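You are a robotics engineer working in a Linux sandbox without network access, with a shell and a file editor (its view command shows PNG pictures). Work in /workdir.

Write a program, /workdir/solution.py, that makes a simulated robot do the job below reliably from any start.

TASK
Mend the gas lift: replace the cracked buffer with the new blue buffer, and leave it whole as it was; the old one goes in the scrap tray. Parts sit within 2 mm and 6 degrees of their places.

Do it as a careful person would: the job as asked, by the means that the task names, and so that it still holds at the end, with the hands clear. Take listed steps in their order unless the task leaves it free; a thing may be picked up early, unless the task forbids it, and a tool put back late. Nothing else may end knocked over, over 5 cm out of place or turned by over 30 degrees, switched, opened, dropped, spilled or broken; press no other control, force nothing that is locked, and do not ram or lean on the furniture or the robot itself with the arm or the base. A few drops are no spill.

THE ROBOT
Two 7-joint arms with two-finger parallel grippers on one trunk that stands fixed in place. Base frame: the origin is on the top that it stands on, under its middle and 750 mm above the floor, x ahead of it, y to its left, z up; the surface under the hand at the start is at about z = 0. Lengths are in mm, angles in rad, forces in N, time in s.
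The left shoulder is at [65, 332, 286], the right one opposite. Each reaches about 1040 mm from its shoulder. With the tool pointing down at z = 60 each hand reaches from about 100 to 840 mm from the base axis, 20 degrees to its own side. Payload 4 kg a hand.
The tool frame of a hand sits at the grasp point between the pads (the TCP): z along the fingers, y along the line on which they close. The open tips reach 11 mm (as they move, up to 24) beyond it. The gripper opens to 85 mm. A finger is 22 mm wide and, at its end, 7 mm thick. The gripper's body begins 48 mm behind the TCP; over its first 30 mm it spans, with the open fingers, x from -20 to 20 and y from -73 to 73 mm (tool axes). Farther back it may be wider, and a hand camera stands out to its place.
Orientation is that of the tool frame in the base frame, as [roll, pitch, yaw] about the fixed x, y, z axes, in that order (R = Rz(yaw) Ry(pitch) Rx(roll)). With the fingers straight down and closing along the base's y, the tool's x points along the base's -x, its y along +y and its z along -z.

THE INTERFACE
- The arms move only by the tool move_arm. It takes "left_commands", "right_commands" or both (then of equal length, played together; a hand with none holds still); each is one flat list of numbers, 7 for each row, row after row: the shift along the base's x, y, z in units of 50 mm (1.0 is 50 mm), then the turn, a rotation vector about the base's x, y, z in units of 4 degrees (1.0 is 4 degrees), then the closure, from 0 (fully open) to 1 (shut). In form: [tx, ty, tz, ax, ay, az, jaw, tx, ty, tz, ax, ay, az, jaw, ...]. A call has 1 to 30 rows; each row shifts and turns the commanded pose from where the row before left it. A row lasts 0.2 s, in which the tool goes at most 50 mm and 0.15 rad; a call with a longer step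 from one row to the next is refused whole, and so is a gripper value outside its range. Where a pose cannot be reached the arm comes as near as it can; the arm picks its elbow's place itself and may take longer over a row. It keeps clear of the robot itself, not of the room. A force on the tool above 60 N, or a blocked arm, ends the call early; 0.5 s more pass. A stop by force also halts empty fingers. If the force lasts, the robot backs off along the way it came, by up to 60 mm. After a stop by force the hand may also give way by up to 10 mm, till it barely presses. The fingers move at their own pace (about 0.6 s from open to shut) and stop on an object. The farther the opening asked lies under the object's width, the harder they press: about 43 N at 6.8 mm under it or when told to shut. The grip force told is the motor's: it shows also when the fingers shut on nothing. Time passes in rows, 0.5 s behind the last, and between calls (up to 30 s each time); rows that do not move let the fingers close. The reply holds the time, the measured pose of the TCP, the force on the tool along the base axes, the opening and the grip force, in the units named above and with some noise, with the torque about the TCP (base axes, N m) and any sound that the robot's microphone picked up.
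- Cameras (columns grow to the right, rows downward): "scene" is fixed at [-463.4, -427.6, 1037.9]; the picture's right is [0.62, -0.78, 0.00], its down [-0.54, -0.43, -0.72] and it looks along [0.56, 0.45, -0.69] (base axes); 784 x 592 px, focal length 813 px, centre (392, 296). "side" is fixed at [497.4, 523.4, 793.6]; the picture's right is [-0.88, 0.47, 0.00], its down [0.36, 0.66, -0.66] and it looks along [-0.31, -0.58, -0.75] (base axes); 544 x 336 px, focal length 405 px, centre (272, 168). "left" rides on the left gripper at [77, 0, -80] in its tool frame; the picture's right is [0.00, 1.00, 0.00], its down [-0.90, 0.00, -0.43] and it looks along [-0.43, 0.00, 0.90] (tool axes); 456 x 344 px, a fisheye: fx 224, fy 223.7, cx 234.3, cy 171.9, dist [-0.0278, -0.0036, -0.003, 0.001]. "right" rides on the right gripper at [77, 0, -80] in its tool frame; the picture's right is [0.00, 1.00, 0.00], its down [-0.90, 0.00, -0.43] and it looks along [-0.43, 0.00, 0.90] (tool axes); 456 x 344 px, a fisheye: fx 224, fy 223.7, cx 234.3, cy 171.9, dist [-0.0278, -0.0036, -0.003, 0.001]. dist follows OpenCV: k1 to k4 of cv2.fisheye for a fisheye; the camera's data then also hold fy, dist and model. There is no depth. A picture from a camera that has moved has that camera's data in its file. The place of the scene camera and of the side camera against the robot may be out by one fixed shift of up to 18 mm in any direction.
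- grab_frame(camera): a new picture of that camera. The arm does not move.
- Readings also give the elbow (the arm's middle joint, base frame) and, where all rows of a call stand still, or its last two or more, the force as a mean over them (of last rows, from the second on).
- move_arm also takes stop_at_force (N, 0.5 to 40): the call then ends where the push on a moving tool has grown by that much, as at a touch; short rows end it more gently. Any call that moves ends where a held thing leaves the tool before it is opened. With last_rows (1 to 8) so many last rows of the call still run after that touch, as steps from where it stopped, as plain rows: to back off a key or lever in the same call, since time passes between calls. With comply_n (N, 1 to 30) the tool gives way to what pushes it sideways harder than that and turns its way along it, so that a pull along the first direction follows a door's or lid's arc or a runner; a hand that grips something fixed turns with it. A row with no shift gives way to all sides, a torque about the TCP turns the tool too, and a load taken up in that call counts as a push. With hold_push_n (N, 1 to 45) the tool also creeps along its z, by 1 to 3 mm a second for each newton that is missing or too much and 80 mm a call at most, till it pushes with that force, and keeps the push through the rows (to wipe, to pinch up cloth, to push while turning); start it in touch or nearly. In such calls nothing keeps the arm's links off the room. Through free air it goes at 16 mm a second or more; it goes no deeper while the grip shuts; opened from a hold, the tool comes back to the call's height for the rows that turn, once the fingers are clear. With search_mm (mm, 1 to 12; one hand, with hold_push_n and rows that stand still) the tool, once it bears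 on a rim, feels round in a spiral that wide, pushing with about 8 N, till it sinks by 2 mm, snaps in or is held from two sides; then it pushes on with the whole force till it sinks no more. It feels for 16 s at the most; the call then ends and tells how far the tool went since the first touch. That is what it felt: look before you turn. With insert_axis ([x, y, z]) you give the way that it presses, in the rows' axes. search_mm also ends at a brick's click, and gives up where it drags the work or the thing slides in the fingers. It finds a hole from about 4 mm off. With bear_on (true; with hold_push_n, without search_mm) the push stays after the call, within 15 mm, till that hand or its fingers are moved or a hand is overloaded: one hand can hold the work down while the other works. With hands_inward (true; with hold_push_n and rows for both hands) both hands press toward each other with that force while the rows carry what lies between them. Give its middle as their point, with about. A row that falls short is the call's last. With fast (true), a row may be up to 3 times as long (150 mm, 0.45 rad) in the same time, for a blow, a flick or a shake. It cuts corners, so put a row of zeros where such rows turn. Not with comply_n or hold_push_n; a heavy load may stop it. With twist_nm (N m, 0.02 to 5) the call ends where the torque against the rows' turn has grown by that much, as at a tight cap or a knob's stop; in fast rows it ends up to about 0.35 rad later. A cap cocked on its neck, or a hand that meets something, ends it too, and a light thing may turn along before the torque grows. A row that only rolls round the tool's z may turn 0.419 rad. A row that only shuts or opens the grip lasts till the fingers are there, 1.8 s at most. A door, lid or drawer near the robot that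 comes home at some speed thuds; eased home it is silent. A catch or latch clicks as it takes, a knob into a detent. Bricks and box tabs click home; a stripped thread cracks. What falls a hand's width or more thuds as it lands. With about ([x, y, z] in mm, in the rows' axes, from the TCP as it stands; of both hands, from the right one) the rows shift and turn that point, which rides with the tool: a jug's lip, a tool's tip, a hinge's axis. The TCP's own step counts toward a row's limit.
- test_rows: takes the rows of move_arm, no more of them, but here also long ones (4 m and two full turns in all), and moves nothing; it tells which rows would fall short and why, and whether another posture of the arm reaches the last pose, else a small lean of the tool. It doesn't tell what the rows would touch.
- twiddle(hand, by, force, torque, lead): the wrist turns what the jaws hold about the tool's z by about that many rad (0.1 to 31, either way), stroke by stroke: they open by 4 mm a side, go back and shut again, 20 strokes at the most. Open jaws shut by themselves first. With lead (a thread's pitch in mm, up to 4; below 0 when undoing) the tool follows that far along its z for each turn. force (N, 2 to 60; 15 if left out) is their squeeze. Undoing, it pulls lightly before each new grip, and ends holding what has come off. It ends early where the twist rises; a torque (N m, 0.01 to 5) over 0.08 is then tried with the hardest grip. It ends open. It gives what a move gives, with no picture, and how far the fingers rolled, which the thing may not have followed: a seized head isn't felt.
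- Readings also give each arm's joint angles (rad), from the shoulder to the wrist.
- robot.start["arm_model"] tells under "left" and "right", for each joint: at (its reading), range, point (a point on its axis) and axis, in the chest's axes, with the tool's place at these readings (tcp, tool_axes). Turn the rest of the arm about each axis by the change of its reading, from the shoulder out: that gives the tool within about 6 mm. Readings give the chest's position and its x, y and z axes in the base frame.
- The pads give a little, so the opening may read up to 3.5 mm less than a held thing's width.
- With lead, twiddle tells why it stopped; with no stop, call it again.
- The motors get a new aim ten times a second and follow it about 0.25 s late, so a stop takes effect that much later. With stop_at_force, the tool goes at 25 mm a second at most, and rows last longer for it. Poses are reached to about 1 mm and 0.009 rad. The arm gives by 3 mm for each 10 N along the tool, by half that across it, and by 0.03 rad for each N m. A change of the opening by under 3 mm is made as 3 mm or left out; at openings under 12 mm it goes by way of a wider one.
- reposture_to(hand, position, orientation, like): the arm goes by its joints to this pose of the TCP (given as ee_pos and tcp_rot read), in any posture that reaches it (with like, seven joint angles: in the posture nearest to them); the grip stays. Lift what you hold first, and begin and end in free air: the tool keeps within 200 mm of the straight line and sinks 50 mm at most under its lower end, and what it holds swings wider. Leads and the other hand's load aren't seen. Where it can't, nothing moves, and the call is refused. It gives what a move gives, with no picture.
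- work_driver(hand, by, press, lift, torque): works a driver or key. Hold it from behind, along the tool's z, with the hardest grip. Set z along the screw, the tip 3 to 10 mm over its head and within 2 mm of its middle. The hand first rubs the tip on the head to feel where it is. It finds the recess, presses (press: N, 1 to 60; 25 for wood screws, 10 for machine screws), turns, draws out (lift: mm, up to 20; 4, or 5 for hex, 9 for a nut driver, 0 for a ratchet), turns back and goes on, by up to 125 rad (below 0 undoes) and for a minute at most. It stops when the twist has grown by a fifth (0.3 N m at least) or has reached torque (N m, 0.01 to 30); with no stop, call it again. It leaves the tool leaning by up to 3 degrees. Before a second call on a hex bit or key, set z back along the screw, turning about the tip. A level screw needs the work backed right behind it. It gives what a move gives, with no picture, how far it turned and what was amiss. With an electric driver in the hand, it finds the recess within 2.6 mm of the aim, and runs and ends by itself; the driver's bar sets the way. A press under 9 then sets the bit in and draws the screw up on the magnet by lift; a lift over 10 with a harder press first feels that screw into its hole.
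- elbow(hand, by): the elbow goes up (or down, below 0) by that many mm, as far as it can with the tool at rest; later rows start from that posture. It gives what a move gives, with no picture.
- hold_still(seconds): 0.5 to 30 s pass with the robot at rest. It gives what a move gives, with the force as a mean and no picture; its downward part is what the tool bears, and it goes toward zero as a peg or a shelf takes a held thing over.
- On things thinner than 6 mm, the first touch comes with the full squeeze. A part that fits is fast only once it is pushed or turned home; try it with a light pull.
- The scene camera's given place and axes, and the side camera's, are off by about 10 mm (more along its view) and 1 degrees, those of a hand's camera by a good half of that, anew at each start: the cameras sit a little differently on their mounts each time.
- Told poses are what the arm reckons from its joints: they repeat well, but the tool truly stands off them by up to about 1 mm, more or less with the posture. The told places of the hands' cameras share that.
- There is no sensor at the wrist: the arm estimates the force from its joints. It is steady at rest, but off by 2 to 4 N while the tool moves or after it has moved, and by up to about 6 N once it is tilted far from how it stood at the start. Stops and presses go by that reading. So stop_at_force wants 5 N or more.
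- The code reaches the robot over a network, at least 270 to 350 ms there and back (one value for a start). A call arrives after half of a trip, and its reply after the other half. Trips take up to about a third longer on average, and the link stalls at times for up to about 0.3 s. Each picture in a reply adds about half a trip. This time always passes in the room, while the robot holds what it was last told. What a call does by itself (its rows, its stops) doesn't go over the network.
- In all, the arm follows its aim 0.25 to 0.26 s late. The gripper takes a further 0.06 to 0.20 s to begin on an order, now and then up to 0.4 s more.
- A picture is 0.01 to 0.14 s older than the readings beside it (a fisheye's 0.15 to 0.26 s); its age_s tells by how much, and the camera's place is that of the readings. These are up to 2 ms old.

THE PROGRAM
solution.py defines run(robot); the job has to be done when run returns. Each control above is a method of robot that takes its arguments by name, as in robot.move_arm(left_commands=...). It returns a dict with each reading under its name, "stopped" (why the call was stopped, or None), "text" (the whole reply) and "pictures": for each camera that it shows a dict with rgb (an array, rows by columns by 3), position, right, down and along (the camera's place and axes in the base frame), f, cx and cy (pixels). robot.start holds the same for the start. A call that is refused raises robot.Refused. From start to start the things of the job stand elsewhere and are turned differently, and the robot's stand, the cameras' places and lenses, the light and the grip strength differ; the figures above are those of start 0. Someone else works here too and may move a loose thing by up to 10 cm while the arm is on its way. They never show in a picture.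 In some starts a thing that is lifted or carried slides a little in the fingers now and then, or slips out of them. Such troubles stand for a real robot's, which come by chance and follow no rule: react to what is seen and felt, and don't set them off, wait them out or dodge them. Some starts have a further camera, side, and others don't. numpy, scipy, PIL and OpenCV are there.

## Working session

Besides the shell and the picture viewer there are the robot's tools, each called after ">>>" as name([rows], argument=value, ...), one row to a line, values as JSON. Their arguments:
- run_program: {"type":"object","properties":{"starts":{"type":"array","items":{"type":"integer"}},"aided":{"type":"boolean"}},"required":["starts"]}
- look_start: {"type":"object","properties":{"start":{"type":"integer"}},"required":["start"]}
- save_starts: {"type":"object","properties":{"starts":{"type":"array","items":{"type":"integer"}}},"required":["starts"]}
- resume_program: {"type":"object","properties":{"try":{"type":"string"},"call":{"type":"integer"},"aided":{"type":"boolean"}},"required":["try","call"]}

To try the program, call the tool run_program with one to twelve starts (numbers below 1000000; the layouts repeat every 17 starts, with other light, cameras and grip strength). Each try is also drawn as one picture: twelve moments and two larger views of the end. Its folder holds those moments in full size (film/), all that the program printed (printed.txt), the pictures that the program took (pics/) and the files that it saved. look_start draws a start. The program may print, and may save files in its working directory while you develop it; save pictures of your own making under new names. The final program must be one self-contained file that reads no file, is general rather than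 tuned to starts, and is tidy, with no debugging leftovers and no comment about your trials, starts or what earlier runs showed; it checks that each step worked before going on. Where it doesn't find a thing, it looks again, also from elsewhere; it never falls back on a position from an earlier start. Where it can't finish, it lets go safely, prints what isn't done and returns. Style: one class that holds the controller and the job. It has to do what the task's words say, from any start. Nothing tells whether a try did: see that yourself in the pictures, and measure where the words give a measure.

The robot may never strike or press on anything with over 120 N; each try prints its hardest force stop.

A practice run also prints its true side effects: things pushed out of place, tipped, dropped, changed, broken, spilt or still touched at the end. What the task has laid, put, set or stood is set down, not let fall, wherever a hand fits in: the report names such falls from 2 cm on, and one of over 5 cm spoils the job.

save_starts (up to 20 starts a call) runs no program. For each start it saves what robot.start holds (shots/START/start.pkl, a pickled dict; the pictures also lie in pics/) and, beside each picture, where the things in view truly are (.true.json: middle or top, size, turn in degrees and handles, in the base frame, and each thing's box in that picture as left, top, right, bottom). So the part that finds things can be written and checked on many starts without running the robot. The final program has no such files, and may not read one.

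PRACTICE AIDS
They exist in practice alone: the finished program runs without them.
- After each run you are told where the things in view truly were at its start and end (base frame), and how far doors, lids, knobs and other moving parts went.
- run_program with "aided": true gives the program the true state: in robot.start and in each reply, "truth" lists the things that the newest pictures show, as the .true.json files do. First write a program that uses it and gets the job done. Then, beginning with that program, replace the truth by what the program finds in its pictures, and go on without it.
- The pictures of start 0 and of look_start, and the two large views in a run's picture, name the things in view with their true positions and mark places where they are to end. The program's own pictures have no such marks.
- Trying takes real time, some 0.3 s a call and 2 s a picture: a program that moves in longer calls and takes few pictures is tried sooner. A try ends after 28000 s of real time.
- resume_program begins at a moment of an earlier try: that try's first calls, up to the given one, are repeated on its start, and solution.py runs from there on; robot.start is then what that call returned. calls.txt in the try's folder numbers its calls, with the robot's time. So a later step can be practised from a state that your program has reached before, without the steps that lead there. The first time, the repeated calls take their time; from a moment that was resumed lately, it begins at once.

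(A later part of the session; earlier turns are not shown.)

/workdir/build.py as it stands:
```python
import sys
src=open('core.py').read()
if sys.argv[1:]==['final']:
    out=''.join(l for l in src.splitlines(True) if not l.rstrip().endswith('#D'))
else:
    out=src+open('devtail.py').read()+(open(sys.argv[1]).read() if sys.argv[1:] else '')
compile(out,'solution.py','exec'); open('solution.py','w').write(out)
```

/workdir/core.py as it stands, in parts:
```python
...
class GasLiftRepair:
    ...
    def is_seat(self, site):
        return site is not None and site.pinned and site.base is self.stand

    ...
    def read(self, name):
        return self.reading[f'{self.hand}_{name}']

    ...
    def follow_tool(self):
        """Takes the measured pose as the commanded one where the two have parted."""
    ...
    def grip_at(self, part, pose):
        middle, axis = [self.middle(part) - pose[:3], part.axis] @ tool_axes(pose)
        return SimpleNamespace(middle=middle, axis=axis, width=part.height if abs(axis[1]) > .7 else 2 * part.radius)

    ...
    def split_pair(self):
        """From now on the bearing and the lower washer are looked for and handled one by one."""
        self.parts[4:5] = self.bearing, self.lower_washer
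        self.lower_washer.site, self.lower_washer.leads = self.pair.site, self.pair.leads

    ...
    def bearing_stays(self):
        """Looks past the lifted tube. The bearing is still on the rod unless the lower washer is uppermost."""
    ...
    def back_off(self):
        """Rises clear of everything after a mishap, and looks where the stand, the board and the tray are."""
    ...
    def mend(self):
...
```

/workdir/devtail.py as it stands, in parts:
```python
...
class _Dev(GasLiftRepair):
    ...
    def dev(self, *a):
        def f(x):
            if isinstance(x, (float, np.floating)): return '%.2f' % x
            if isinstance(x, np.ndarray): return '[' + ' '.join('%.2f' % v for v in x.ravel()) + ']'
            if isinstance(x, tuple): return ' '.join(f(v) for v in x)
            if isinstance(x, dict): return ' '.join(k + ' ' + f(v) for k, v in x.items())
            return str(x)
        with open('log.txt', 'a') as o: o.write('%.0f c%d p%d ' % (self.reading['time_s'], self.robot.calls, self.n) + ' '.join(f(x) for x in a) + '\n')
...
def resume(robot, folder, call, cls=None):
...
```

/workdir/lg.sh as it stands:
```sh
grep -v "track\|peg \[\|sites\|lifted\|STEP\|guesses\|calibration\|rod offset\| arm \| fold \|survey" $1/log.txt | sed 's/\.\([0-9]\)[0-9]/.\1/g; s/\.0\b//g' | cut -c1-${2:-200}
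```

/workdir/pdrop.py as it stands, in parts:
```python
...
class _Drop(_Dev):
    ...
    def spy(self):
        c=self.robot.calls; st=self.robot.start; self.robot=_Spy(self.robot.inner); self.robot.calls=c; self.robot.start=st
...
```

>>> run_program(starts=[0,2,4,5,8,12,31,33,37,38,39,41], aided=true)

```text
start 0: the program crashed; ended at 48 s after 34 calls; force stops 0; side effects: none; picture: runs/050_start0/film.png
truly, at the start (base frame, mm): gas lift stand middle [309.0, 57.0, 105.0], turned -92.0 degrees; blue buffer middle [189.0, -187.0, 18.0], turned 158.0 degrees; outer tube middle [309.0, 57.0, 130.0], turned -92.0 degrees; thrust washer middle [309.0, 57.0, 197.0], turned -92.0 degrees; retaining cap middle [309.0, 57.0, 206.0], turned -92.0 degrees; scrap top [188.0, 229.0, 4.0], turned -104.0 degrees; gas lift leaflet middle [530.0, -26.0, 133.0], turned -100.0 degrees; peg board middle [253.0, -142.0, 13.0], turned -89.0 degrees
truly, at the end (base frame, mm): gas lift stand middle [309.0, 57.0, 105.0], turned -92.0 degrees; blue buffer middle [189.0, -187.0, 18.0], turned 158.0 degrees; outer tube middle [309.0, 57.0, 130.0], turned -92.0 degrees; thrust washer middle [309.0, 57.0, 197.0], turned -92.0 degrees; retaining cap middle [309.0, 57.0, 206.0], turned -92.0 degrees; scrap top [188.0, 229.0, 4.0], turned -104.0 degrees; peg board middle [253.0, -142.0, 13.0], turned -89.0 degrees; gas lift leaflet middle [530.0, -26.0, 133.0], turned -100.0 degrees; scrap tray middle [188.0, 229.0, 15.0], turned -104.0 degrees; stool cover middle [171.0, -532.0, 22.0], its own corners [[64.0, -498.0, 1.0], [159.0, -609.0, 7.0], [186.0, -558.0, 60.0], [263.0, -398.0, 1.0]], 25% lying open; orange work t-shirt middle [133.0, 642.0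, 44.0], its own corners (two of the hem, then the upper outer ends) [[141.0, 548.0, 3.0], [115.0, 652.0, 2.0], [261.0, 561.0, 12.0], [73.0, 573.0, 1.0]], the middle of its top edge [165.0, 752.0, 5.0], 12% lying open
Traceback (most recent call last):
  File "solution.py", line 1494, in run
    try: j.mend()
         ~~~~~~^^
  File "solution.py", line 1372, in mend
    while step := self.next_step():
                  ~~~~~~~~~~~~~~^^
  File "solution.py", line 1457, in next_step
    self.dev_save(); step = super().next_step()
    ~~~~~~~~~~~~~^^
  File "solution.py", line 1455, in dev_save
    pickle.dump((self.robot.calls, {k: (dict(v) if k == 'reading' else v) for k, v in vars(self).items() if k not in ('robot', 'views', 'saved', 'n', 'until', 'holds', 'table')}), o)
    ~~~~~~~~~~~^^^^^^^^^^^^^^^^^^^^^^^^^^^^^^^^^^^^^^^^^^^^^^^^^^^^^^^^^^^^^^^^^^^^^^^^^^^^^^^^^^^^^^^^^^^^^^^^^^^^^^^^^^^^^^^^^^^^^^^^^^^^^^^^^^^^^^^^^^^^^^^^^^^^^^^^^^^^^^^^^^^^^^^
AttributeError: Can't get local object 'run.<locals>.peek'

start 2: the program crashed; ended at 53 s after 35 calls; force stops 0; side effects: none; picture: runs/050_start2/film.png
truly, at the start (base frame, mm): gas lift stand middle [225.0, 288.0, 105.0], turned -137.0 degrees; blue buffer middle [69.0, 78.0, 18.0], turned -121.0 degrees; outer tube middle [225.0, 288.0, 130.0], turned -137.0 degrees; thrust washer middle [225.0, 288.0, 197.0], turned -137.0 degrees; retaining cap middle [225.0, 288.0, 206.0], turned -137.0 degrees; scrap top [378.0, 390.0, 4.0], turned -108.0 degrees; gas lift leaflet middle [443.0, 19.0, 133.0], turned -144.0 degrees; scrap tray middle [378.0, 390.0, 15.0], turned -108.0 degrees
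truly, at the end (base frame, mm): gas lift stand middle [225.0, 288.0, 105.0], turned -137.0 degrees; blue buffer middle [69.0, 78.0, 18.0], turned -121.0 degrees; outer tube middle [225.0, 288.0, 130.0], turned -137.0 degrees; thrust washer middle [225.0, 288.0, 197.0], turned -137.0 degrees; retaining cap middle [225.0, 288.0, 206.0], turned -137.0 degrees; scrap top [378.0, 390.0, 4.0], turned -108.0 degrees; peg board middle [145.0, 81.0, 13.0], turned -135.0 degrees; gas lift leaflet middle [443.0, 19.0, 133.0], turned -144.0 degrees; stool cover middle [-185.0, -143.0, 22.0], its own corners [[-236.0, -44.0, 1.0], [-247.0, -189.0, 7.0], [-192.0, -173.0, 60.0], [-24.0, -113.0, 1.0]], 25% lying open; scrap tray middle [378.0, 390.0, 15.0], turned -108.0 degrees
Traceback (most recent call last):
  File "solution.py", line 1494, in run
    try: j.mend()
         ~~~~~~^^
  File "solution.py", line 1372, in mend
    while step := self.next_step():
                  ~~~~~~~~~~~~~~^^
  File "solution.py", line 1457, in next_step
    self.dev_save(); step = super().next_step()
    ~~~~~~~~~~~~~^^
  File "solution.py", line 1455, in dev_save
    pickle.dump((self.robot.calls, {k: (dict(v) if k == 'reading' else v) for k, v in vars(self).items() if k not in ('robot', 'views', 'saved', 'n', 'until', 'holds', 'table')}), o)
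    ~~~~~~~~~~~^^^^^^^^^^^^^^^^^^^^^^^^^^^^^^^^^^^^^^^^^^^^^^^^^^^^^^^^^^^^^^^^^^^^^^^^^^^^^^^^^^^^^^^^^^^^^^^^^^^^^^^^^^^^^^^^^^^^^^^^^^^^^^^^^^^^^^^^^^^^^^^^^^^^^^^^^^^^^^^^^^^^^^^
AttributeError: Can't get local object 'run.<locals>.peek'

start 4: the program crashed; ended at 49 s after 34 calls; force stops 0; side effects: none; picture: runs/050_start4/film.png
truly, at the start (base frame, mm): gas lift stand middle [389.0, -167.0, 105.0], turned -33.0 degrees; blue buffer middle [472.0, -416.0, 18.0], turned -71.0 degrees; outer tube middle [389.0, -167.0, 130.0], turned -33.0 degrees; thrust washer middle [389.0, -167.0, 197.0], turned -33.0 degrees; retaining cap middle [389.0, -167.0, 206.0], turned -33.0 degrees; scrap top [203.0, -123.0, 4.0], turned -38.0 degrees; gas lift leaflet middle [525.0, 16.0, 133.0], turned -43.0 degrees; peg board middle [484.0, -350.0, 13.0], turned -45.0 degrees
truly, at the end (base frame, mm): gas lift stand middle [389.0, -167.0, 105.0], turned -33.0 degrees; blue buffer middle [472.0, -416.0, 18.0], turned -71.0 degrees; outer tube middle [389.0, -167.0, 130.0], turned -33.0 degrees; thrust washer middle [389.0, -167.0, 197.0], turned -33.0 degrees; retaining cap middle [389.0, -167.0, 206.0], turned -33.0 degrees; scrap top [203.0, -123.0, 4.0], turned -38.0 degrees; peg board middle [484.0, -350.0, 13.0], turned -45.0 degrees; gas lift leaflet middle [525.0, 16.0, 133.0], turned -43.0 degrees; scrap tray middle [203.0, -123.0, 15.0], turned -38.0 degrees; stool cover middle [709.0, -680.0, 22.0], its own corners [[610.0, -731.0, 1.0], [755.0, -742.0, 7.0], [739.0, -687.0, 60.0], [679.0, -519.0, 1.0]], 25% lying open
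Traceback (most recent call last):
  File "solution.py", line 1494, in run
    try: j.mend()
         ~~~~~~^^
  File "solution.py", line 1372, in mend
    while step := self.next_step():
                  ~~~~~~~~~~~~~~^^
  File "solution.py", line 1457, in next_step
    self.dev_save(); step = super().next_step()
    ~~~~~~~~~~~~~^^
  File "solution.py", line 1455, in dev_save
    pickle.dump((self.robot.calls, {k: (dict(v) if k == 'reading' else v) for k, v in vars(self).items() if k not in ('robot', 'views', 'saved', 'n', 'until', 'holds', 'table')}), o)
    ~~~~~~~~~~~^^^^^^^^^^^^^^^^^^^^^^^^^^^^^^^^^^^^^^^^^^^^^^^^^^^^^^^^^^^^^^^^^^^^^^^^^^^^^^^^^^^^^^^^^^^^^^^^^^^^^^^^^^^^^^^^^^^^^^^^^^^^^^^^^^^^^^^^^^^^^^^^^^^^^^^^^^^^^^^^^^^^^^^
AttributeError: Can't get local object 'run.<locals>.peek'

start 5: the program crashed; ended at 51 s after 34 calls; force stops 0; side effects: none; picture: runs/050_start5/film.png
truly, at the start (base frame, mm): gas lift stand middle [179.0, 119.0, 105.0], turned -111.0 degrees; blue buffer middle [231.0, -175.0, 18.0], turned 152.0 degrees; outer tube middle [179.0, 119.0, 130.0], turned -111.0 degrees; thrust washer middle [179.0, 119.0, 197.0], turned -111.0 degrees; retaining cap middle [179.0, 119.0, 206.0], turned -111.0 degrees; scrap top [276.0, 282.0, 4.0], turned -90.0 degrees; gas lift leaflet middle [563.0, 48.0, 133.0], turned -96.0 degrees
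truly, at the end (base frame, mm): gas lift stand middle [179.0, 119.0, 105.0], turned -111.0 degrees; blue buffer middle [231.0, -175.0, 18.0], turned 152.0 degrees; outer tube middle [179.0, 119.0, 130.0], turned -111.0 degrees; thrust washer middle [179.0, 119.0, 197.0], turned -111.0 degrees; retaining cap middle [179.0, 119.0, 206.0], turned -111.0 degrees; scrap top [276.0, 282.0, 4.0], turned -90.0 degrees; peg board middle [295.0, -90.0, 13.0], turned -90.0 degrees; gas lift leaflet middle [563.0, 48.0, 133.0], turned -96.0 degrees; scrap tray middle [276.0, 282.0, 15.0], turned -90.0 degrees; stool cover middle [221.0, -482.0, 22.0], its own corners [[114.0, -448.0, 1.0], [209.0, -559.0, 7.0], [236.0, -508.0, 60.0], [313.0, -348.0, 1.0]], 25% lying open
Traceback (most recent call last):
  File "solution.py", line 1494, in run
    try: j.mend()
         ~~~~~~^^
  File "solution.py", line 1372, in mend
    while step := self.next_step():
                  ~~~~~~~~~~~~~~^^
  File "solution.py", line 1457, in next_step
    self.dev_save(); step = super().next_step()
    ~~~~~~~~~~~~~^^
  File "solution.py", line 1455, in dev_save
    pickle.dump((self.robot.calls, {k: (dict(v) if k == 'reading' else v) for k, v in vars(self).items() if k not in ('robot', 'views', 'saved', 'n', 'until', 'holds', 'table')}), o)
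    ~~~~~~~~~~~^^^^^^^^^^^^^^^^^^^^^^^^^^^^^^^^^^^^^^^^^^^^^^^^^^^^^^^^^^^^^^^^^^^^^^^^^^^^^^^^^^^^^^^^^^^^^^^^^^^^^^^^^^^^^^^^^^^^^^^^^^^^^^^^^^^^^^^^^^^^^^^^^^^^^^^^^^^^^^^^^^^^^^^
AttributeError: Can't get local object 'run.<locals>.peek'

start 8: the program crashed; ended at 50 s after 34 calls; force stops 0; side effects: none; picture: runs/050_start8/film.png
truly, at the start (base frame, mm): gas lift stand middle [348.0, 111.0, 105.0], turned -110.0 degrees; blue buffer middle [284.0, -134.0, 18.0], turned -118.0 degrees; outer tube middle [348.0, 111.0, 130.0], turned -110.0 degrees; thrust washer middle [348.0, 111.0, 197.0], turned -110.0 degrees; retaining cap middle [348.0, 111.0, 206.0], turned -110.0 degrees; scrap top [208.0, 286.0, 4.0], turned -95.0 degrees
truly, at the end (base frame, mm): gas lift stand middle [348.0, 111.0, 105.0], turned -110.0 degrees; blue buffer middle [284.0, -134.0, 18.0], turned -118.0 degrees; outer tube middle [348.0, 111.0, 130.0], turned -110.0 degrees; thrust washer middle [348.0, 111.0, 197.0], turned -110.0 degrees; retaining cap middle [348.0, 111.0, 206.0], turned -110.0 degrees; scrap top [208.0, 286.0, 4.0], turned -95.0 degrees; peg board middle [299.0, -91.0, 13.0], turned -90.0 degrees; gas lift leaflet middle [609.0, 190.0, 133.0], turned -91.0 degrees; scrap tray middle [208.0, 286.0, 15.0], turned -95.0 degrees; stool cover middle [221.0, -482.0, 22.0], its own corners [[114.0, -448.0, 1.0], [209.0, -559.0, 7.0], [236.0, -508.0, 60.0], [313.0, -348.0, 1.0]], 25% lying open
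Traceback (most recent call last):
  File "solution.py", line 1494, in run
    try: j.mend()
         ~~~~~~^^
  File "solution.py", line 1372, in mend
    while step := self.next_step():
                  ~~~~~~~~~~~~~~^^
  File "solution.py", line 1457, in next_step
    self.dev_save(); step = super().next_step()
    ~~~~~~~~~~~~~^^
  File "solution.py", line 1455, in dev_save
    pickle.dump((self.robot.calls, {k: (dict(v) if k == 'reading' else v) for k, v in vars(self).items() if k not in ('robot', 'views', 'saved', 'n', 'until', 'holds', 'table')}), o)
    ~~~~~~~~~~~^^^^^^^^^^^^^^^^^^^^^^^^^^^^^^^^^^^^^^^^^^^^^^^^^^^^^^^^^^^^^^^^^^^^^^^^^^^^^^^^^^^^^^^^^^^^^^^^^^^^^^^^^^^^^^^^^^^^^^^^^^^^^^^^^^^^^^^^^^^^^^^^^^^^^^^^^^^^^^^^^^^^^^^
AttributeError: Can't get local object 'run.<locals>.peek'

start 12: the program crashed; ended at 48 s after 34 calls; force stops 0; side effects: none; picture: runs/050_start12/film.png
truly, at the start (base frame, mm): gas lift stand middle [297.0, -301.0, 105.0], turned -40.0 degrees; blue buffer middle [493.0, -527.0, 18.0], turned 5.0 degrees; outer tube middle [297.0, -301.0, 130.0], turned -40.0 degrees; thrust washer middle [297.0, -301.0, 197.0], turned -40.0 degrees; retaining cap middle [297.0, -301.0, 206.0], turned -40.0 degrees; scrap top [160.0, -211.0, 4.0], turned -47.0 degrees; gas lift leaflet middle [649.0, -149.0, 133.0], turned -43.0 degrees
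truly, at the end (base frame, mm): gas lift stand middle [297.0, -301.0, 105.0], turned -40.0 degrees; blue buffer middle [493.0, -527.0, 18.0], turned 5.0 degrees; outer tube middle [297.0, -301.0, 130.0], turned -40.0 degrees; thrust washer middle [297.0, -301.0, 197.0], turned -40.0 degrees; retaining cap middle [297.0, -301.0, 206.0], turned -40.0 degrees; scrap top [160.0, -211.0, 4.0], turned -47.0 degrees; peg board middle [460.0, -438.0, 13.0], turned -33.0 degrees; gas lift leaflet middle [649.0, -149.0, 133.0], turned -43.0 degrees; scrap tray middle [160.0, -211.0, 15.0], turned -47.0 degrees; stool cover middle [709.0, -750.0, 22.0], its own corners [[610.0, -801.0, 1.0], [755.0, -813.0, 7.0], [739.0, -758.0, 60.0], [679.0, -590.0, 1.0]], 25% lying open
Traceback (most recent call last):
  File "solution.py", line 1494, in run
    try: j.mend()
         ~~~~~~^^
  File "solution.py", line 1372, in mend
    while step := self.next_step():
                  ~~~~~~~~~~~~~~^^
  File "solution.py", line 1457, in next_step
    self.dev_save(); step = super().next_step()
    ~~~~~~~~~~~~~^^
  File "solution.py", line 1455, in dev_save
    pickle.dump((self.robot.calls, {k: (dict(v) if k == 'reading' else v) for k, v in vars(self).items() if k not in ('robot', 'views', 'saved', 'n', 'until', 'holds', 'table')}), o)
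    ~~~~~~~~~~~^^^^^^^^^^^^^^^^^^^^^^^^^^^^^^^^^^^^^^^^^^^^^^^^^^^^^^^^^^^^^^^^^^^^^^^^^^^^^^^^^^^^^^^^^^^^^^^^^^^^^^^^^^^^^^^^^^^^^^^^^^^^^^^^^^^^^^^^^^^^^^^^^^^^^^^^^^^^^^^^^^^^^^^
AttributeError: Can't get local object 'run.<locals>.peek'

start 31: the program crashed; ended at 50 s after 34 calls; force stops 0; side effects: none; picture: runs/050_start31/film.png
truly, at the start (base frame, mm): gas lift stand middle [269.0, -96.0, 105.0], turned -81.0 degrees; blue buffer middle [319.0, -329.0, 18.0], turned 93.0 degrees; outer tube middle [269.0, -96.0, 130.0], turned -81.0 degrees; thrust washer middle [269.0, -96.0, 197.0], turned -81.0 degrees; retaining cap middle [269.0, -96.0, 206.0], turned -81.0 degrees; scrap top [254.0, 78.0, 4.0], turned -98.0 degrees; gas lift leaflet middle [596.0, -46.0, 133.0], turned -87.0 degrees; scrap tray middle [254.0, 78.0, 15.0], turned -98.0 degrees
truly, at the end (base frame, mm): gas lift stand middle [269.0, -96.0, 105.0], turned -81.0 degrees; blue buffer middle [319.0, -329.0, 18.0], turned 93.0 degrees; outer tube middle [269.0, -96.0, 130.0], turned -81.0 degrees; thrust washer middle [269.0, -96.0, 197.0], turned -81.0 degrees; retaining cap middle [269.0, -96.0, 206.0], turned -81.0 degrees; scrap top [254.0, 78.0, 4.0], turned -98.0 degrees; peg board middle [295.0, -290.0, 13.0], turned -90.0 degrees; gas lift leaflet middle [596.0, -46.0, 133.0], turned -87.0 degrees; scrap tray middle [254.0, 78.0, 15.0], turned -98.0 degrees; stool cover middle [220.0, -682.0, 22.0], its own corners [[114.0, -648.0, 1.0], [209.0, -759.0, 7.0], [236.0, -708.0, 60.0], [313.0, -548.0, 1.0]], 25% lying open
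Traceback (most recent call last):
  File "solution.py", line 1494, in run
    try: j.mend()
         ~~~~~~^^
  File "solution.py", line 1372, in mend
    while step := self.next_step():
                  ~~~~~~~~~~~~~~^^
  File "solution.py", line 1457, in next_step
    self.dev_save(); step = super().next_step()
    ~~~~~~~~~~~~~^^
  File "solution.py", line 1455, in dev_save
    pickle.dump((self.robot.calls, {k: (dict(v) if k == 'reading' else v) for k, v in vars(self).items() if k not in ('robot', 'views', 'saved', 'n', 'until', 'holds', 'table')}), o)
    ~~~~~~~~~~~^^^^^^^^^^^^^^^^^^^^^^^^^^^^^^^^^^^^^^^^^^^^^^^^^^^^^^^^^^^^^^^^^^^^^^^^^^^^^^^^^^^^^^^^^^^^^^^^^^^^^^^^^^^^^^^^^^^^^^^^^^^^^^^^^^^^^^^^^^^^^^^^^^^^^^^^^^^^^^^^^^^^^^^
AttributeError: Can't get local object 'run.<locals>.peek'

start 33: the program crashed; ended at 49 s after 34 calls; force stops 0; side effects: none; picture: runs/050_start33/film.png
truly, at the start (base frame, mm): gas lift stand middle [289.0, -266.0, 105.0], turned -45.0 degrees; blue buffer middle [487.0, -374.0, 18.0], turned 91.0 degrees; outer tube middle [289.0, -266.0, 130.0], turned -45.0 degrees; thrust washer middle [289.0, -266.0, 197.0], turned -45.0 degrees; retaining cap middle [289.0, -266.0, 206.0], turned -45.0 degrees; scrap top [176.0, -171.0, 4.0], turned -43.0 degrees; gas lift leaflet middle [604.0, -70.0, 133.0], turned -56.0 degrees; peg board middle [456.0, -365.0, 13.0], turned -41.0 degrees
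truly, at the end (base frame, mm): gas lift stand middle [289.0, -266.0, 105.0], turned -45.0 degrees; blue buffer middle [487.0, -374.0, 18.0], turned 91.0 degrees; outer tube middle [289.0, -266.0, 130.0], turned -45.0 degrees; thrust washer middle [289.0, -266.0, 197.0], turned -45.0 degrees; retaining cap middle [289.0, -266.0, 206.0], turned -45.0 degrees; scrap top [176.0, -171.0, 4.0], turned -43.0 degrees; peg board middle [456.0, -365.0, 13.0], turned -41.0 degrees; gas lift leaflet middle [604.0, -70.0, 133.0], turned -56.0 degrees; scrap tray middle [176.0, -171.0, 15.0], turned -43.0 degrees; stool cover middle [709.0, -680.0, 22.0], its own corners [[609.0, -731.0, 1.0], [755.0, -742.0, 7.0], [739.0, -687.0, 60.0], [679.0, -519.0, 1.0]], 25% lying open
Traceback (most recent call last):
  File "solution.py", line 1494, in run
    try: j.mend()
         ~~~~~~^^
  File "solution.py", line 1372, in mend
    while step := self.next_step():
                  ~~~~~~~~~~~~~~^^
  File "solution.py", line 1457, in next_step
    self.dev_save(); step = super().next_step()
    ~~~~~~~~~~~~~^^
  File "solution.py", line 1455, in dev_save
    pickle.dump((self.robot.calls, {k: (dict(v) if k == 'reading' else v) for k, v in vars(self).items() if k not in ('robot', 'views', 'saved', 'n', 'until', 'holds', 'table')}), o)
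    ~~~~~~~~~~~^^^^^^^^^^^^^^^^^^^^^^^^^^^^^^^^^^^^^^^^^^^^^^^^^^^^^^^^^^^^^^^^^^^^^^^^^^^^^^^^^^^^^^^^^^^^^^^^^^^^^^^^^^^^^^^^^^^^^^^^^^^^^^^^^^^^^^^^^^^^^^^^^^^^^^^^^^^^^^^^^^^^^^^
AttributeError: Can't get local object 'run.<locals>.peek'

start 37: the program crashed; ended at 53 s after 34 calls; force stops 0; side effects: none; picture: runs/050_start37/film.png
truly, at the start (base frame, mm): gas lift stand middle [244.0, -93.0, 105.0], turned -74.0 degrees; blue buffer middle [225.0, -359.0, 18.0], turned 62.0 degrees; outer tube middle [244.0, -93.0, 130.0], turned -74.0 degrees; thrust washer middle [244.0, -93.0, 197.0], turned -74.0 degrees; retaining cap middle [244.0, -93.0, 206.0], turned -74.0 degrees; scrap top [256.0, 92.0, 4.0], turned -94.0 degrees; gas lift leaflet middle [588.0, -176.0, 133.0], turned -97.0 degrees; scrap tray middle [256.0, 92.0, 15.0], turned -94.0 degrees; peg board middle [295.0, -290.0, 13.0], turned -90.0 degrees
truly, at the end (base frame, mm): gas lift stand middle [244.0, -93.0, 105.0], turned -74.0 degrees; blue buffer middle [225.0, -359.0, 18.0], turned 62.0 degrees; outer tube middle [244.0, -93.0, 130.0], turned -74.0 degrees; thrust washer middle [244.0, -93.0, 197.0], turned -74.0 degrees; retaining cap middle [244.0, -93.0, 206.0], turned -74.0 degrees; peg board middle [295.0, -290.0, 13.0], turned -90.0 degrees; gas lift leaflet middle [588.0, -176.0, 133.0], turned -97.0 degrees; scrap tray middle [256.0, 92.0, 15.0], turned -94.0 degrees; stool cover middle [221.0, -682.0, 22.0], its own corners [[114.0, -648.0, 1.0], [209.0, -758.0, 7.0], [237.0, -708.0, 60.0], [313.0, -547.0, 1.0]], 25% lying open
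Traceback (most recent call last):
  File "solution.py", line 1494, in run
    try: j.mend()
         ~~~~~~^^
  File "solution.py", line 1372, in mend
    while step := self.next_step():
                  ~~~~~~~~~~~~~~^^
  File "solution.py", line 1457, in next_step
    self.dev_save(); step = super().next_step()
    ~~~~~~~~~~~~~^^
  File "solution.py", line 1455, in dev_save
    pickle.dump((self.robot.calls, {k: (dict(v) if k == 'reading' else v) for k, v in vars(self).items() if k not in ('robot', 'views', 'saved', 'n', 'until', 'holds', 'table')}), o)
    ~~~~~~~~~~~^^^^^^^^^^^^^^^^^^^^^^^^^^^^^^^^^^^^^^^^^^^^^^^^^^^^^^^^^^^^^^^^^^^^^^^^^^^^^^^^^^^^^^^^^^^^^^^^^^^^^^^^^^^^^^^^^^^^^^^^^^^^^^^^^^^^^^^^^^^^^^^^^^^^^^^^^^^^^^^^^^^^^^^
AttributeError: Can't get local object 'run.<locals>.peek'

start 38: the program crashed; ended at 49 s after 34 calls; force stops 0; side effects: none; picture: runs/050_start38/film.png
truly, at the start (base frame, mm): gas lift stand middle [389.0, -167.0, 105.0], turned -33.0 degrees; blue buffer middle [472.0, -416.0, 18.0], turned -71.0 degrees; outer tube middle [389.0, -167.0, 130.0], turned -33.0 degrees; thrust washer middle [389.0, -167.0, 197.0], turned -33.0 degrees; retaining cap middle [389.0, -167.0, 206.0], turned -33.0 degrees; scrap top [203.0, -123.0, 4.0], turned -38.0 degrees; gas lift leaflet middle [525.0, 16.0, 133.0], turned -43.0 degrees
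truly, at the end (base frame, mm): gas lift stand middle [389.0, -167.0, 105.0], turned -33.0 degrees; blue buffer middle [472.0, -416.0, 18.0], turned -71.0 degrees; outer tube middle [389.0, -167.0, 130.0], turned -33.0 degrees; thrust washer middle [389.0, -167.0, 197.0], turned -33.0 degrees; retaining cap middle [389.0, -167.0, 206.0], turned -33.0 degrees; scrap top [203.0, -123.0, 4.0], turned -38.0 degrees; peg board middle [484.0, -350.0, 13.0], turned -45.0 degrees; gas lift leaflet middle [525.0, 16.0, 133.0], turned -43.0 degrees; scrap tray middle [203.0, -123.0, 15.0], turned -38.0 degrees; stool cover middle [709.0, -680.0, 22.0], its own corners [[610.0, -731.0, 1.0], [755.0, -742.0, 7.0], [739.0, -687.0, 60.0], [679.0, -519.0, 1.0]], 25% lying open
Traceback (most recent call last):
  File "solution.py", line 1494, in run
    try: j.mend()
         ~~~~~~^^
  File "solution.py", line 1372, in mend
    while step := self.next_step():
                  ~~~~~~~~~~~~~~^^
  File "solution.py", line 1457, in next_step
    self.dev_save(); step = super().next_step()
    ~~~~~~~~~~~~~^^
  File "solution.py", line 1455, in dev_save
    pickle.dump((self.robot.calls, {k: (dict(v) if k == 'reading' else v) for k, v in vars(self).items() if k not in ('robot', 'views', 'saved', 'n', 'until', 'holds', 'table')}), o)
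    ~~~~~~~~~~~^^^^^^^^^^^^^^^^^^^^^^^^^^^^^^^^^^^^^^^^^^^^^^^^^^^^^^^^^^^^^^^^^^^^^^^^^^^^^^^^^^^^^^^^^^^^^^^^^^^^^^^^^^^^^^^^^^^^^^^^^^^^^^^^^^^^^^^^^^^^^^^^^^^^^^^^^^^^^^^^^^^^^^^
AttributeError: Can't get local object 'run.<locals>.peek'

start 39: the program crashed; ended at 51 s after 34 calls; force stops 0; side effects: none; picture: runs/050_start39/film.png
truly, at the start (base frame, mm): gas lift stand middle [179.0, 119.0, 105.0], turned -111.0 degrees; blue buffer middle [231.0, -175.0, 18.0], turned 152.0 degrees; outer tube middle [179.0, 119.0, 130.0], turned -111.0 degrees; thrust washer middle [179.0, 119.0, 197.0], turned -111.0 degrees; retaining cap middle [179.0, 119.0, 206.0], turned -111.0 degrees; scrap top [276.0, 282.0, 4.0], turned -90.0 degrees; gas lift leaflet middle [563.0, 48.0, 133.0], turned -96.0 degrees; peg board middle [295.0, -90.0, 13.0], turned -90.0 degrees
truly, at the end (base frame, mm): gas lift stand middle [179.0, 119.0, 105.0], turned -111.0 degrees; blue buffer middle [231.0, -175.0, 18.0], turned 152.0 degrees; outer tube middle [179.0, 119.0, 130.0], turned -111.0 degrees; thrust washer middle [179.0, 119.0, 197.0], turned -111.0 degrees; retaining cap middle [179.0, 119.0, 206.0], turned -111.0 degrees; scrap top [276.0, 282.0, 4.0], turned -90.0 degrees; peg board middle [295.0, -90.0, 13.0], turned -90.0 degrees; gas lift leaflet middle [563.0, 48.0, 133.0], turned -96.0 degrees; scrap tray middle [276.0, 282.0, 15.0], turned -90.0 degrees; stool cover middle [221.0, -482.0, 22.0], its own corners [[114.0, -448.0, 1.0], [209.0, -559.0, 7.0], [236.0, -508.0, 60.0], [313.0, -348.0, 1.0]], 25% lying open
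Traceback (most recent call last):
  File "solution.py", line 1494, in run
    try: j.mend()
         ~~~~~~^^
  File "solution.py", line 1372, in mend
    while step := self.next_step():
                  ~~~~~~~~~~~~~~^^
  File "solution.py", line 1457, in next_step
    self.dev_save(); step = super().next_step()
    ~~~~~~~~~~~~~^^
  File "solution.py", line 1455, in dev_save
    pickle.dump((self.robot.calls, {k: (dict(v) if k == 'reading' else v) for k, v in vars(self).items() if k not in ('robot', 'views', 'saved', 'n', 'until', 'holds', 'table')}), o)
    ~~~~~~~~~~~^^^^^^^^^^^^^^^^^^^^^^^^^^^^^^^^^^^^^^^^^^^^^^^^^^^^^^^^^^^^^^^^^^^^^^^^^^^^^^^^^^^^^^^^^^^^^^^^^^^^^^^^^^^^^^^^^^^^^^^^^^^^^^^^^^^^^^^^^^^^^^^^^^^^^^^^^^^^^^^^^^^^^^^
AttributeError: Can't get local object 'run.<locals>.peek'

start 41: the program crashed; ended at 49 s after 34 calls; force stops 0; side effects: none; picture: runs/050_start41/film.png
truly, at the start (base frame, mm): gas lift stand middle [294.0, -257.0, 105.0], turned -61.0 degrees; blue buffer middle [441.0, -388.0, 18.0], turned -149.0 degrees; outer tube middle [294.0, -257.0, 130.0], turned -61.0 degrees; thrust washer middle [294.0, -257.0, 197.0], turned -61.0 degrees; retaining cap middle [294.0, -257.0, 206.0], turned -61.0 degrees; scrap top [208.0, -98.0, 4.0], turned -66.0 degrees; gas lift leaflet middle [552.0, -42.0, 133.0], turned -54.0 degrees; peg board middle [475.0, -364.0, 13.0], turned -44.0 degrees; scrap tray middle [208.0, -98.0, 15.0], turned -66.0 degrees
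truly, at the end (base frame, mm): gas lift stand middle [294.0, -257.0, 105.0], turned -61.0 degrees; blue buffer middle [441.0, -388.0, 18.0], turned -149.0 degrees; outer tube middle [294.0, -257.0, 130.0], turned -61.0 degrees; thrust washer middle [294.0, -257.0, 197.0], turned -61.0 degrees; retaining cap middle [294.0, -257.0, 206.0], turned -61.0 degrees; scrap top [208.0, -98.0, 4.0], turned -66.0 degrees; peg board middle [475.0, -364.0, 13.0], turned -44.0 degrees; gas lift leaflet middle [552.0, -42.0, 133.0], turned -54.0 degrees; scrap tray middle [208.0, -98.0, 15.0], turned -66.0 degrees; stool cover middle [709.0, -680.0, 22.0], its own corners [[610.0, -731.0, 1.0], [755.0, -742.0, 7.0], [739.0, -687.0, 60.0], [679.0, -519.0, 1.0]], 25% lying open
Traceback (most recent call last):
  File "solution.py", line 1494, in run
    try: j.mend()
         ~~~~~~^^
  File "solution.py", line 1372, in mend
    while step := self.next_step():
                  ~~~~~~~~~~~~~~^^
  File "solution.py", line 1457, in next_step
    self.dev_save(); step = super().next_step()
    ~~~~~~~~~~~~~^^
  File "solution.py", line 1455, in dev_save
    pickle.dump((self.robot.calls, {k: (dict(v) if k == 'reading' else v) for k, v in vars(self).items() if k not in ('robot', 'views', 'saved', 'n', 'until', 'holds', 'table')}), o)
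    ~~~~~~~~~~~^^^^^^^^^^^^^^^^^^^^^^^^^^^^^^^^^^^^^^^^^^^^^^^^^^^^^^^^^^^^^^^^^^^^^^^^^^^^^^^^^^^^^^^^^^^^^^^^^^^^^^^^^^^^^^^^^^^^^^^^^^^^^^^^^^^^^^^^^^^^^^^^^^^^^^^^^^^^^^^^^^^^^^^
AttributeError: Can't get local object 'run.<locals>.peek'
```

```bash
cd /workdir && cat > p17.py <<'E'
class _P(_Drop):
    def next_step(self):
        if self.lower_washer.site and not self.is_seat(self.lower_washer.site) and not self.held: return None
        return super().next_step()
def run(robot):
    j=resume(robot,'047_start39',76,_P); j.spy(); t=j.tube; j.reading=robot.start; j.robot.calls=86; j.opening=43.
    j.aim=np.r_[j.read('ee_pos'),-.2,0]; j.follow_tool(); low=j.aim.copy(); low[2]=192.5
    j.grip=j.grip_at(t,low); j.held=t; j.hang=127.5; t.leads=[t.site]; t.site=None
    if not j.bearing_stays():
        j.split_pair(); t.stray=True; j.back_off()
    try: j.mend()
    except RuntimeError as e: j.dev('STOP',e)
E
cat pdrop.py p17.py > p.py; python3 build.py p.py
```

```text
(no output)
```

>>> resume_program(try="047_start39", call=86, aided=true)

```text
start 39: the program ran to its end; ended at 393 s after 144 calls; force stops 0; side effects: none; picture: runs/051_start39/film.png
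truly, at the start (base frame, mm): gas lift stand middle [179.0, 119.0, 105.0], turned -111.0 degrees; blue buffer middle [231.0, -175.0, 18.0], turned 152.0 degrees; outer tube middle [179.0, 119.0, 130.0], turned -111.0 degrees; thrust washer middle [179.0, 119.0, 197.0], turned -111.0 degrees; retaining cap middle [179.0, 119.0, 206.0], turned -111.0 degrees; scrap top [276.0, 282.0, 4.0], turned -90.0 degrees; gas lift leaflet middle [563.0, 48.0, 133.0], turned -96.0 degrees; peg board middle [295.0, -90.0, 13.0], turned -90.0 degrees
truly, at the end (base frame, mm): gas lift stand middle [179.0, 119.0, 105.0], turned -111.0 degrees; blue buffer middle [231.0, -175.0, 18.0], turned 152.0 degrees; thrust washer middle [178.0, 119.0, 181.0], turned -109.0 degrees; ball bearing middle [352.0, -142.0, 33.0], turned -92.0 degrees; thrust washer middle [364.0, -140.0, 21.0], turned -78.0 degrees; outer tube middle [357.0, 120.0, 66.0], turned -111.0 degrees; thrust washer middle [355.0, -90.0, 19.0], turned -113.0 degrees; retaining cap middle [356.0, -146.0, 16.0], turned -119.0 degrees; cracked buffer middle [179.0, 119.0, 171.0], turned -112.0 degrees; scrap top [276.0, 282.0, 4.0], turned -90.0 degrees; scrap tray middle [276.0, 282.0, 15.0], turned -90.0 degrees; peg board middle [295.0, -90.0, 13.0], turned -90.0 degrees; gas lift leaflet middle [563.0, 48.0, 133.0], turned -96.0 degrees
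Trying again because the upper washer was not gripped.
Trying again because the upper washer was not gripped.
Trying again because the upper washer was not gripped.
Trying again because the upper washer was not gripped.
Trying again because the upper washer was not gripped.
Trying again because the upper washer was not gripped.
Trying again because the upper washer was not gripped.
Trying again because the upper washer was not gripped.
Trying again because the upper washer was not gripped.
Trying again because the upper washer was not gripped.
```

```bash
cd /workdir && sh lg.sh runs/051_start39 190 | head -40
```

```text
166 c89 p1 PEEK [0.3 0.2 0.3] [0.8 0 0.8]
166 c90 p1 plan tube 0 None [359.6 -143.8 136.5 -0.2 0]
173 c93 p2 in hand tube 1.2 -0.5 0.3 49.2
178 c95 p2 touch [0.4]
183 c98 p3 sight tube 9 [0 1.1] 0.6 1
183 c99 p3 plan tube 0 [359.7 -143.5 136 -0.2 0] [357.8 118.9 127 -0.2 0]
186 c102 p4 sight tube 9 [-0.2 -0.2] 0.6 1
195 c105 p4 grip tube 49.2 28.8 [0.1, -0.6, 0.2] [-0 0.2 -0] [0, np.float64(-0.217277447786502)]
205 c110 p5 in hand tube 0.7 -0 0.3 49.2
211 c112 p5 touch [-0.3]
216 c115 p6 sight tube 0 [0 1.1] 0.5 1
223 c119 p7 sight upper washer 23 [-4.8 1.7] 0.2 0
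223 c119 p7 not seen
223 c119 p7 EXAM upper washer [359.8 -144.6] -> None TRUE [([364, -140, 21], 63), ([355, -90, 19], 0)]
230 c123 p8 sight upper washer seat [-1.5 -0] 0.2 0.9
230 c123 p8 EXAM upper washer [178 119] -> [178 119 189] [0 0 1] TRUE [([178, 119, 181], 0), ([355, -90, 19], 0)]
230 c124 p8 plan upper washer 0 [178 119 208.3 -0.2 0] [354.4 -30.7 38.3 -0.2 0]
233 c127 p9 sight upper washer seat [-1.5 0.2] 0.2 1
242 c130 p9 grip upper washer 19.2 0 [-0.3, -0.3, 0.8] [0.4 0.4 0.3] [0, np.float64(-0.1375283611002973)]
242 c130 p9 MISHAP the upper washer was not gripped 19.2 [178.2 118.6 208.3 -0.2 0]
246 c135 p11 plan upper washer 0 [178.3 119 207.4 -0.2 0] [356.5 -31.4 37.4 -0.2 0]
250 c138 p12 sight upper washer seat [-1.5 -0.2] 0.2 1
259 c141 p12 grip upper washer 19.2 0.1 [-1.2, 0.5, 2.2] [0 -0.1 -0.2] [0, np.float64(-0.1375283611002973)]
259 c141 p12 MISHAP the upper washer was not gripped 19.2 [177.9 119.1 207.4 -0.2 0]
264 c146 p14 plan upper washer 0 [178.2 119 206.5 -0.2 0] [356.4 -31.6 36.5 -0.2 0]
267 c149 p15 sight upper washer seat [-1.5 0.2] 0.2 1
276 c152 p15 grip upper washer 19.2 0 [0.9, -0.7, 0.4] [0.4 -0.2 -0.4] [0, np.float64(-0.1375283611002973)]
276 c152 p15 MISHAP the upper washer was not gripped 19.2 [178.4 119.1 206.5 -0.2 0]
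281 c157 p17 plan upper washer 0 [178 118.9 206.5 -0.2 0] [356.1 -31.1 36.5 -0.2 0]
284 c160 p18 sight upper washer seat [-1.5 0] 0.2 1
292 c163 p18 grip upper washer 19.2 0 [0.7, 0.1, 1.9] [-0.3 0.1 0.1] [0, np.float64(-0.1375283611002973)]
292 c163 p18 MISHAP the upper washer was not gripped 19.2 [177.7 119.6 206.5 -0.2 0]
297 c168 p20 plan upper washer 0 [178.3 119 206.5 -0.2 0] [356.5 -31.5 36.5 -0.2 0]
301 c171 p21 sight upper washer seat [-1.5 0] 0.2 1
309 c174 p21 grip upper washer 19.2 0.1 [0.1, -0.6, 0.5] [0.2 0.3 -0.1] [0, np.float64(-0.1375283611002973)]
309 c174 p21 MISHAP the upper washer was not gripped 19.2 [178 119.7 206.5 -0.2 0]
314 c179 p23 plan upper washer 0 [178.1 118.8 206.5 -0.2 0] [356.2 -31.3 36.5 -0.2 0]
317 c182 p24 sight upper washer seat [-1.5 0.2] 0.2 1
326 c185 p24 grip upper washer 19.2 0 [0, -0.8, 0.7] [-0.3 -0.3 0.3] [0, np.float64(-0.1375283611002973)]
326 c185 p24 MISHAP the upper washer was not gripped 19.2 [177.7 119.1 206.5 -0.2 0]
```

```bash
cd /workdir && sed -i 's/    if not j.bearing_stays():/    if j.bearing_stays() or True:/' p17.py && cat pdrop.py p17.py > p.py; python3 build.py p.py
```

```text
(no output)
```

>>> resume_program(try="047_start39", call=86, aided=true)

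```text
start 39: the program ran to its end; ended at 404 s after 153 calls; force stops 0; side effects: none; picture: runs/052_start39/film.png
truly, at the start (base frame, mm): gas lift stand middle [179.0, 119.0, 105.0], turned -111.0 degrees; blue buffer middle [231.0, -175.0, 18.0], turned 152.0 degrees; outer tube middle [179.0, 119.0, 130.0], turned -111.0 degrees; thrust washer middle [179.0, 119.0, 197.0], turned -111.0 degrees; retaining cap middle [179.0, 119.0, 206.0], turned -111.0 degrees; scrap top [276.0, 282.0, 4.0], turned -90.0 degrees; gas lift leaflet middle [563.0, 48.0, 133.0], turned -96.0 degrees; peg board middle [295.0, -90.0, 13.0], turned -90.0 degrees
truly, at the end (base frame, mm): gas lift stand middle [179.0, 119.0, 105.0], turned -111.0 degrees; blue buffer middle [231.0, -175.0, 18.0], turned 152.0 degrees; thrust washer middle [178.0, 119.0, 181.0], turned -109.0 degrees; ball bearing middle [360.0, 120.0, 5.0], turned -134.0 degrees; thrust washer middle [359.0, 120.0, 1.0], turned -46.0 degrees; outer tube middle [137.0, -80.0, 66.0], turned -112.0 degrees; thrust washer middle [355.0, -90.0, 19.0], turned -113.0 degrees; retaining cap middle [361.0, -145.0, 16.0], turned -115.0 degrees; cracked buffer middle [179.0, 119.0, 171.0], turned -112.0 degrees; scrap top [276.0, 282.0, 4.0], turned -90.0 degrees; scrap tray middle [276.0, 282.0, 15.0], turned -90.0 degrees; peg board middle [295.0, -90.0, 13.0], turned -90.0 degrees; gas lift leaflet middle [563.0, 48.0, 133.0], turned -96.0 degrees
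Trying again because the upper washer was not gripped.
Trying again because the upper washer was not gripped.
Trying again because the upper washer was not gripped.
Trying again because the upper washer was not gripped.
Trying again because the upper washer was not gripped.
Trying again because the upper washer was not gripped.
Trying again because the upper washer was not gripped.
Trying again because the upper washer was not gripped.
Trying again because the upper washer was not gripped.
Trying again because the upper washer was not gripped.
```

```bash
cd /workdir && sh lg.sh runs/052_start39 170 | head -50
```

```text
166 c89 p1 PEEK [0.3 0.2 0.3] [0.8 0 0.8]
168 c92 p2 plan tube 0 None [357.4 118.6 127.5 -0.2 0]
174 c95 p3 in hand tube 1.3 -0.2 0.3 49.2
180 c97 p3 touch [0.1]
187 c103 p4 sight tube 0 [0 0.5] 0.6 1
187 c103 p4 EXAM tube [357.8 118.9] -> [357.8 119.4 63.5] [0 0 1] TRUE [([358, 120, 66], 0)]
187 c104 p4 plan tube 0 [357.8 119.4 127 -0.2 0] [137.8 -81 127 -0.2 0]
190 c107 p5 sight tube 0 [0 0] 0.5 1
199 c110 p5 grip tube 49.2 29.1 [0, -1.2, 1] [0 -0 0.3] [0, np.float64(-0.217277447786502)]
210 c115 p6 in hand tube 0.7 0.1 0.3 49.2
215 c117 p6 touch [0.5]
220 c120 p7 sight tube 0 [-0.3 0.7] 0.5 1
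227 c124 p8 sight upper washer 6 [-1 1.4] 0.3 0.1
227 c124 p8 not seen
227 c124 p8 EXAM upper washer [357.8 118.9] -> None TRUE [([359, 120, 1], 180), ([355, -90, 19], 0)]
233 c128 p9 sight upper washer seat [-1.3 -0.4] 0.2 0.9
233 c128 p9 EXAM upper washer [178.2 118.9] -> [178.2 118.9 189] [0 0 1] TRUE [([178, 119, 181], 0), ([355, -90, 19], 0)]
238 c132 p10 sight bearing 0 [3.2 -0.2] 0.3 0.8
238 c132 p10 EXAM bearing [357.8 118.9] -> [361 118.7 3] [0 0 1] TRUE [([360, 120, 5], 0)]
238 c133 p10 plan upper washer 0 [178.2 118.9 208.3 -0.2 0] [355.3 -30.5 38.3 -0.2 0]
244 c136 p11 sight upper washer seat [-1.5 0] 0.2 1
253 c139 p11 grip upper washer 19.7 0.1 [0, 0.3, -0.3] [-0.6 0 0.4] [0, np.float64(-0.108638723893251)]
253 c139 p11 MISHAP the upper washer was not gripped 19.7 [177.9 118.9 208.3 -0.2 0]
258 c144 p13 plan upper washer 0 [178.1 118.7 207.4 -0.2 0] [356.2 -31.6 37.4 -0.2 0]
261 c147 p14 sight upper washer seat [-1.5 0.2] 0.2 1
270 c150 p14 grip upper washer 19.7 0.1 [-0.9, -0.7, 1.5] [0.2 0.3 0.3] [0, np.float64(-0.108638723893251)]
270 c150 p14 MISHAP the upper washer was not gripped 19.7 [178.4 118.5 207.4 -0.2 0]
275 c155 p16 plan upper washer 0 [178.1 118.9 206.5 -0.2 0] [356.3 -31.6 36.5 -0.2 0]
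278 c158 p17 sight upper washer seat [-1.5 0.6] 0.2 1
287 c161 p17 grip upper washer 19.2 0 [-0.5, -1.2, 1.8] [-0.1 -0.2 -0.4] [0, np.float64(-0.108638723893251)]
287 c161 p17 MISHAP the upper washer was not gripped 19.2 [177.8 118.9 206.5 -0.2 0]
292 c166 p19 plan upper washer 0 [178.2 119.1 206.5 -0.2 0] [356.4 -31.2 36.5 -0.2 0]
295 c169 p20 sight upper washer seat [-1.5 0] 0.2 1
304 c172 p20 grip upper washer 19.2 0.1 [0.8, 0.6, 1.6] [-0.6 0.1 -0.1] [0, np.float64(-0.108638723893251)]
304 c172 p20 MISHAP the upper washer was not gripped 19.2 [177.7 118.5 206.5 -0.2 0]
309 c177 p22 plan upper washer 0 [177.9 118.9 206.5 -0.2 0] [356 -31.4 36.5 -0.2 0]
312 c180 p23 sight upper washer seat [-1.5 0.4] 0.2 1
320 c183 p23 grip upper washer 19.2 0 [0.3, -0.1, 0.5] [0 0.1 -0.2] [0, np.float64(-0.108638723893251)]
320 c183 p23 MISHAP the upper washer was not gripped 19.2 [178 118.9 206.5 -0.2 0]
325 c188 p25 plan upper washer 0 [178.2 119 206.5 -0.2 0] [356.3 -31.3 36.5 -0.2 0]
328 c191 p26 sight upper washer seat [-1.5 0] 0.2 1
337 c194 p26 grip upper washer 19.2 0 [2.1, -1.2, 0] [-0.1 0.1 0.1] [0, np.float64(-0.108638723893251)]
337 c194 p26 MISHAP the upper washer was not gripped 19.2 [178.3 118.7 206.5 -0.2 0]
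342 c199 p28 plan upper washer 0 [178.1 119.1 206.5 -0.2 0] [356.3 -31.2 36.5 -0.2 0]
345 c202 p29 sight upper washer seat [-1.5 0] 0.2 1
353 c205 p29 grip upper washer 19.2 0.1 [-1.1, 0.3, 0.5] [-0.5 0.3 -0.1] [0, np.float64(-0.108638723893251)]
353 c205 p29 MISHAP the upper washer was not gripped 19.2 [177.9 118.8 206.5 -0.2 0]
358 c210 p31 plan upper washer 0 [178 119.1 206.5 -0.2 0] [356.3 -31.2 36.5 -0.2 0]
361 c213 p32 sight upper washer seat [-1.5 0] 0.2 1
370 c216 p32 grip upper washer 19.2 0 [-0.6, 0, 1.3] [-0.3 0.3 -0.3] [0, np.float64(-0.108638723893251)]
```

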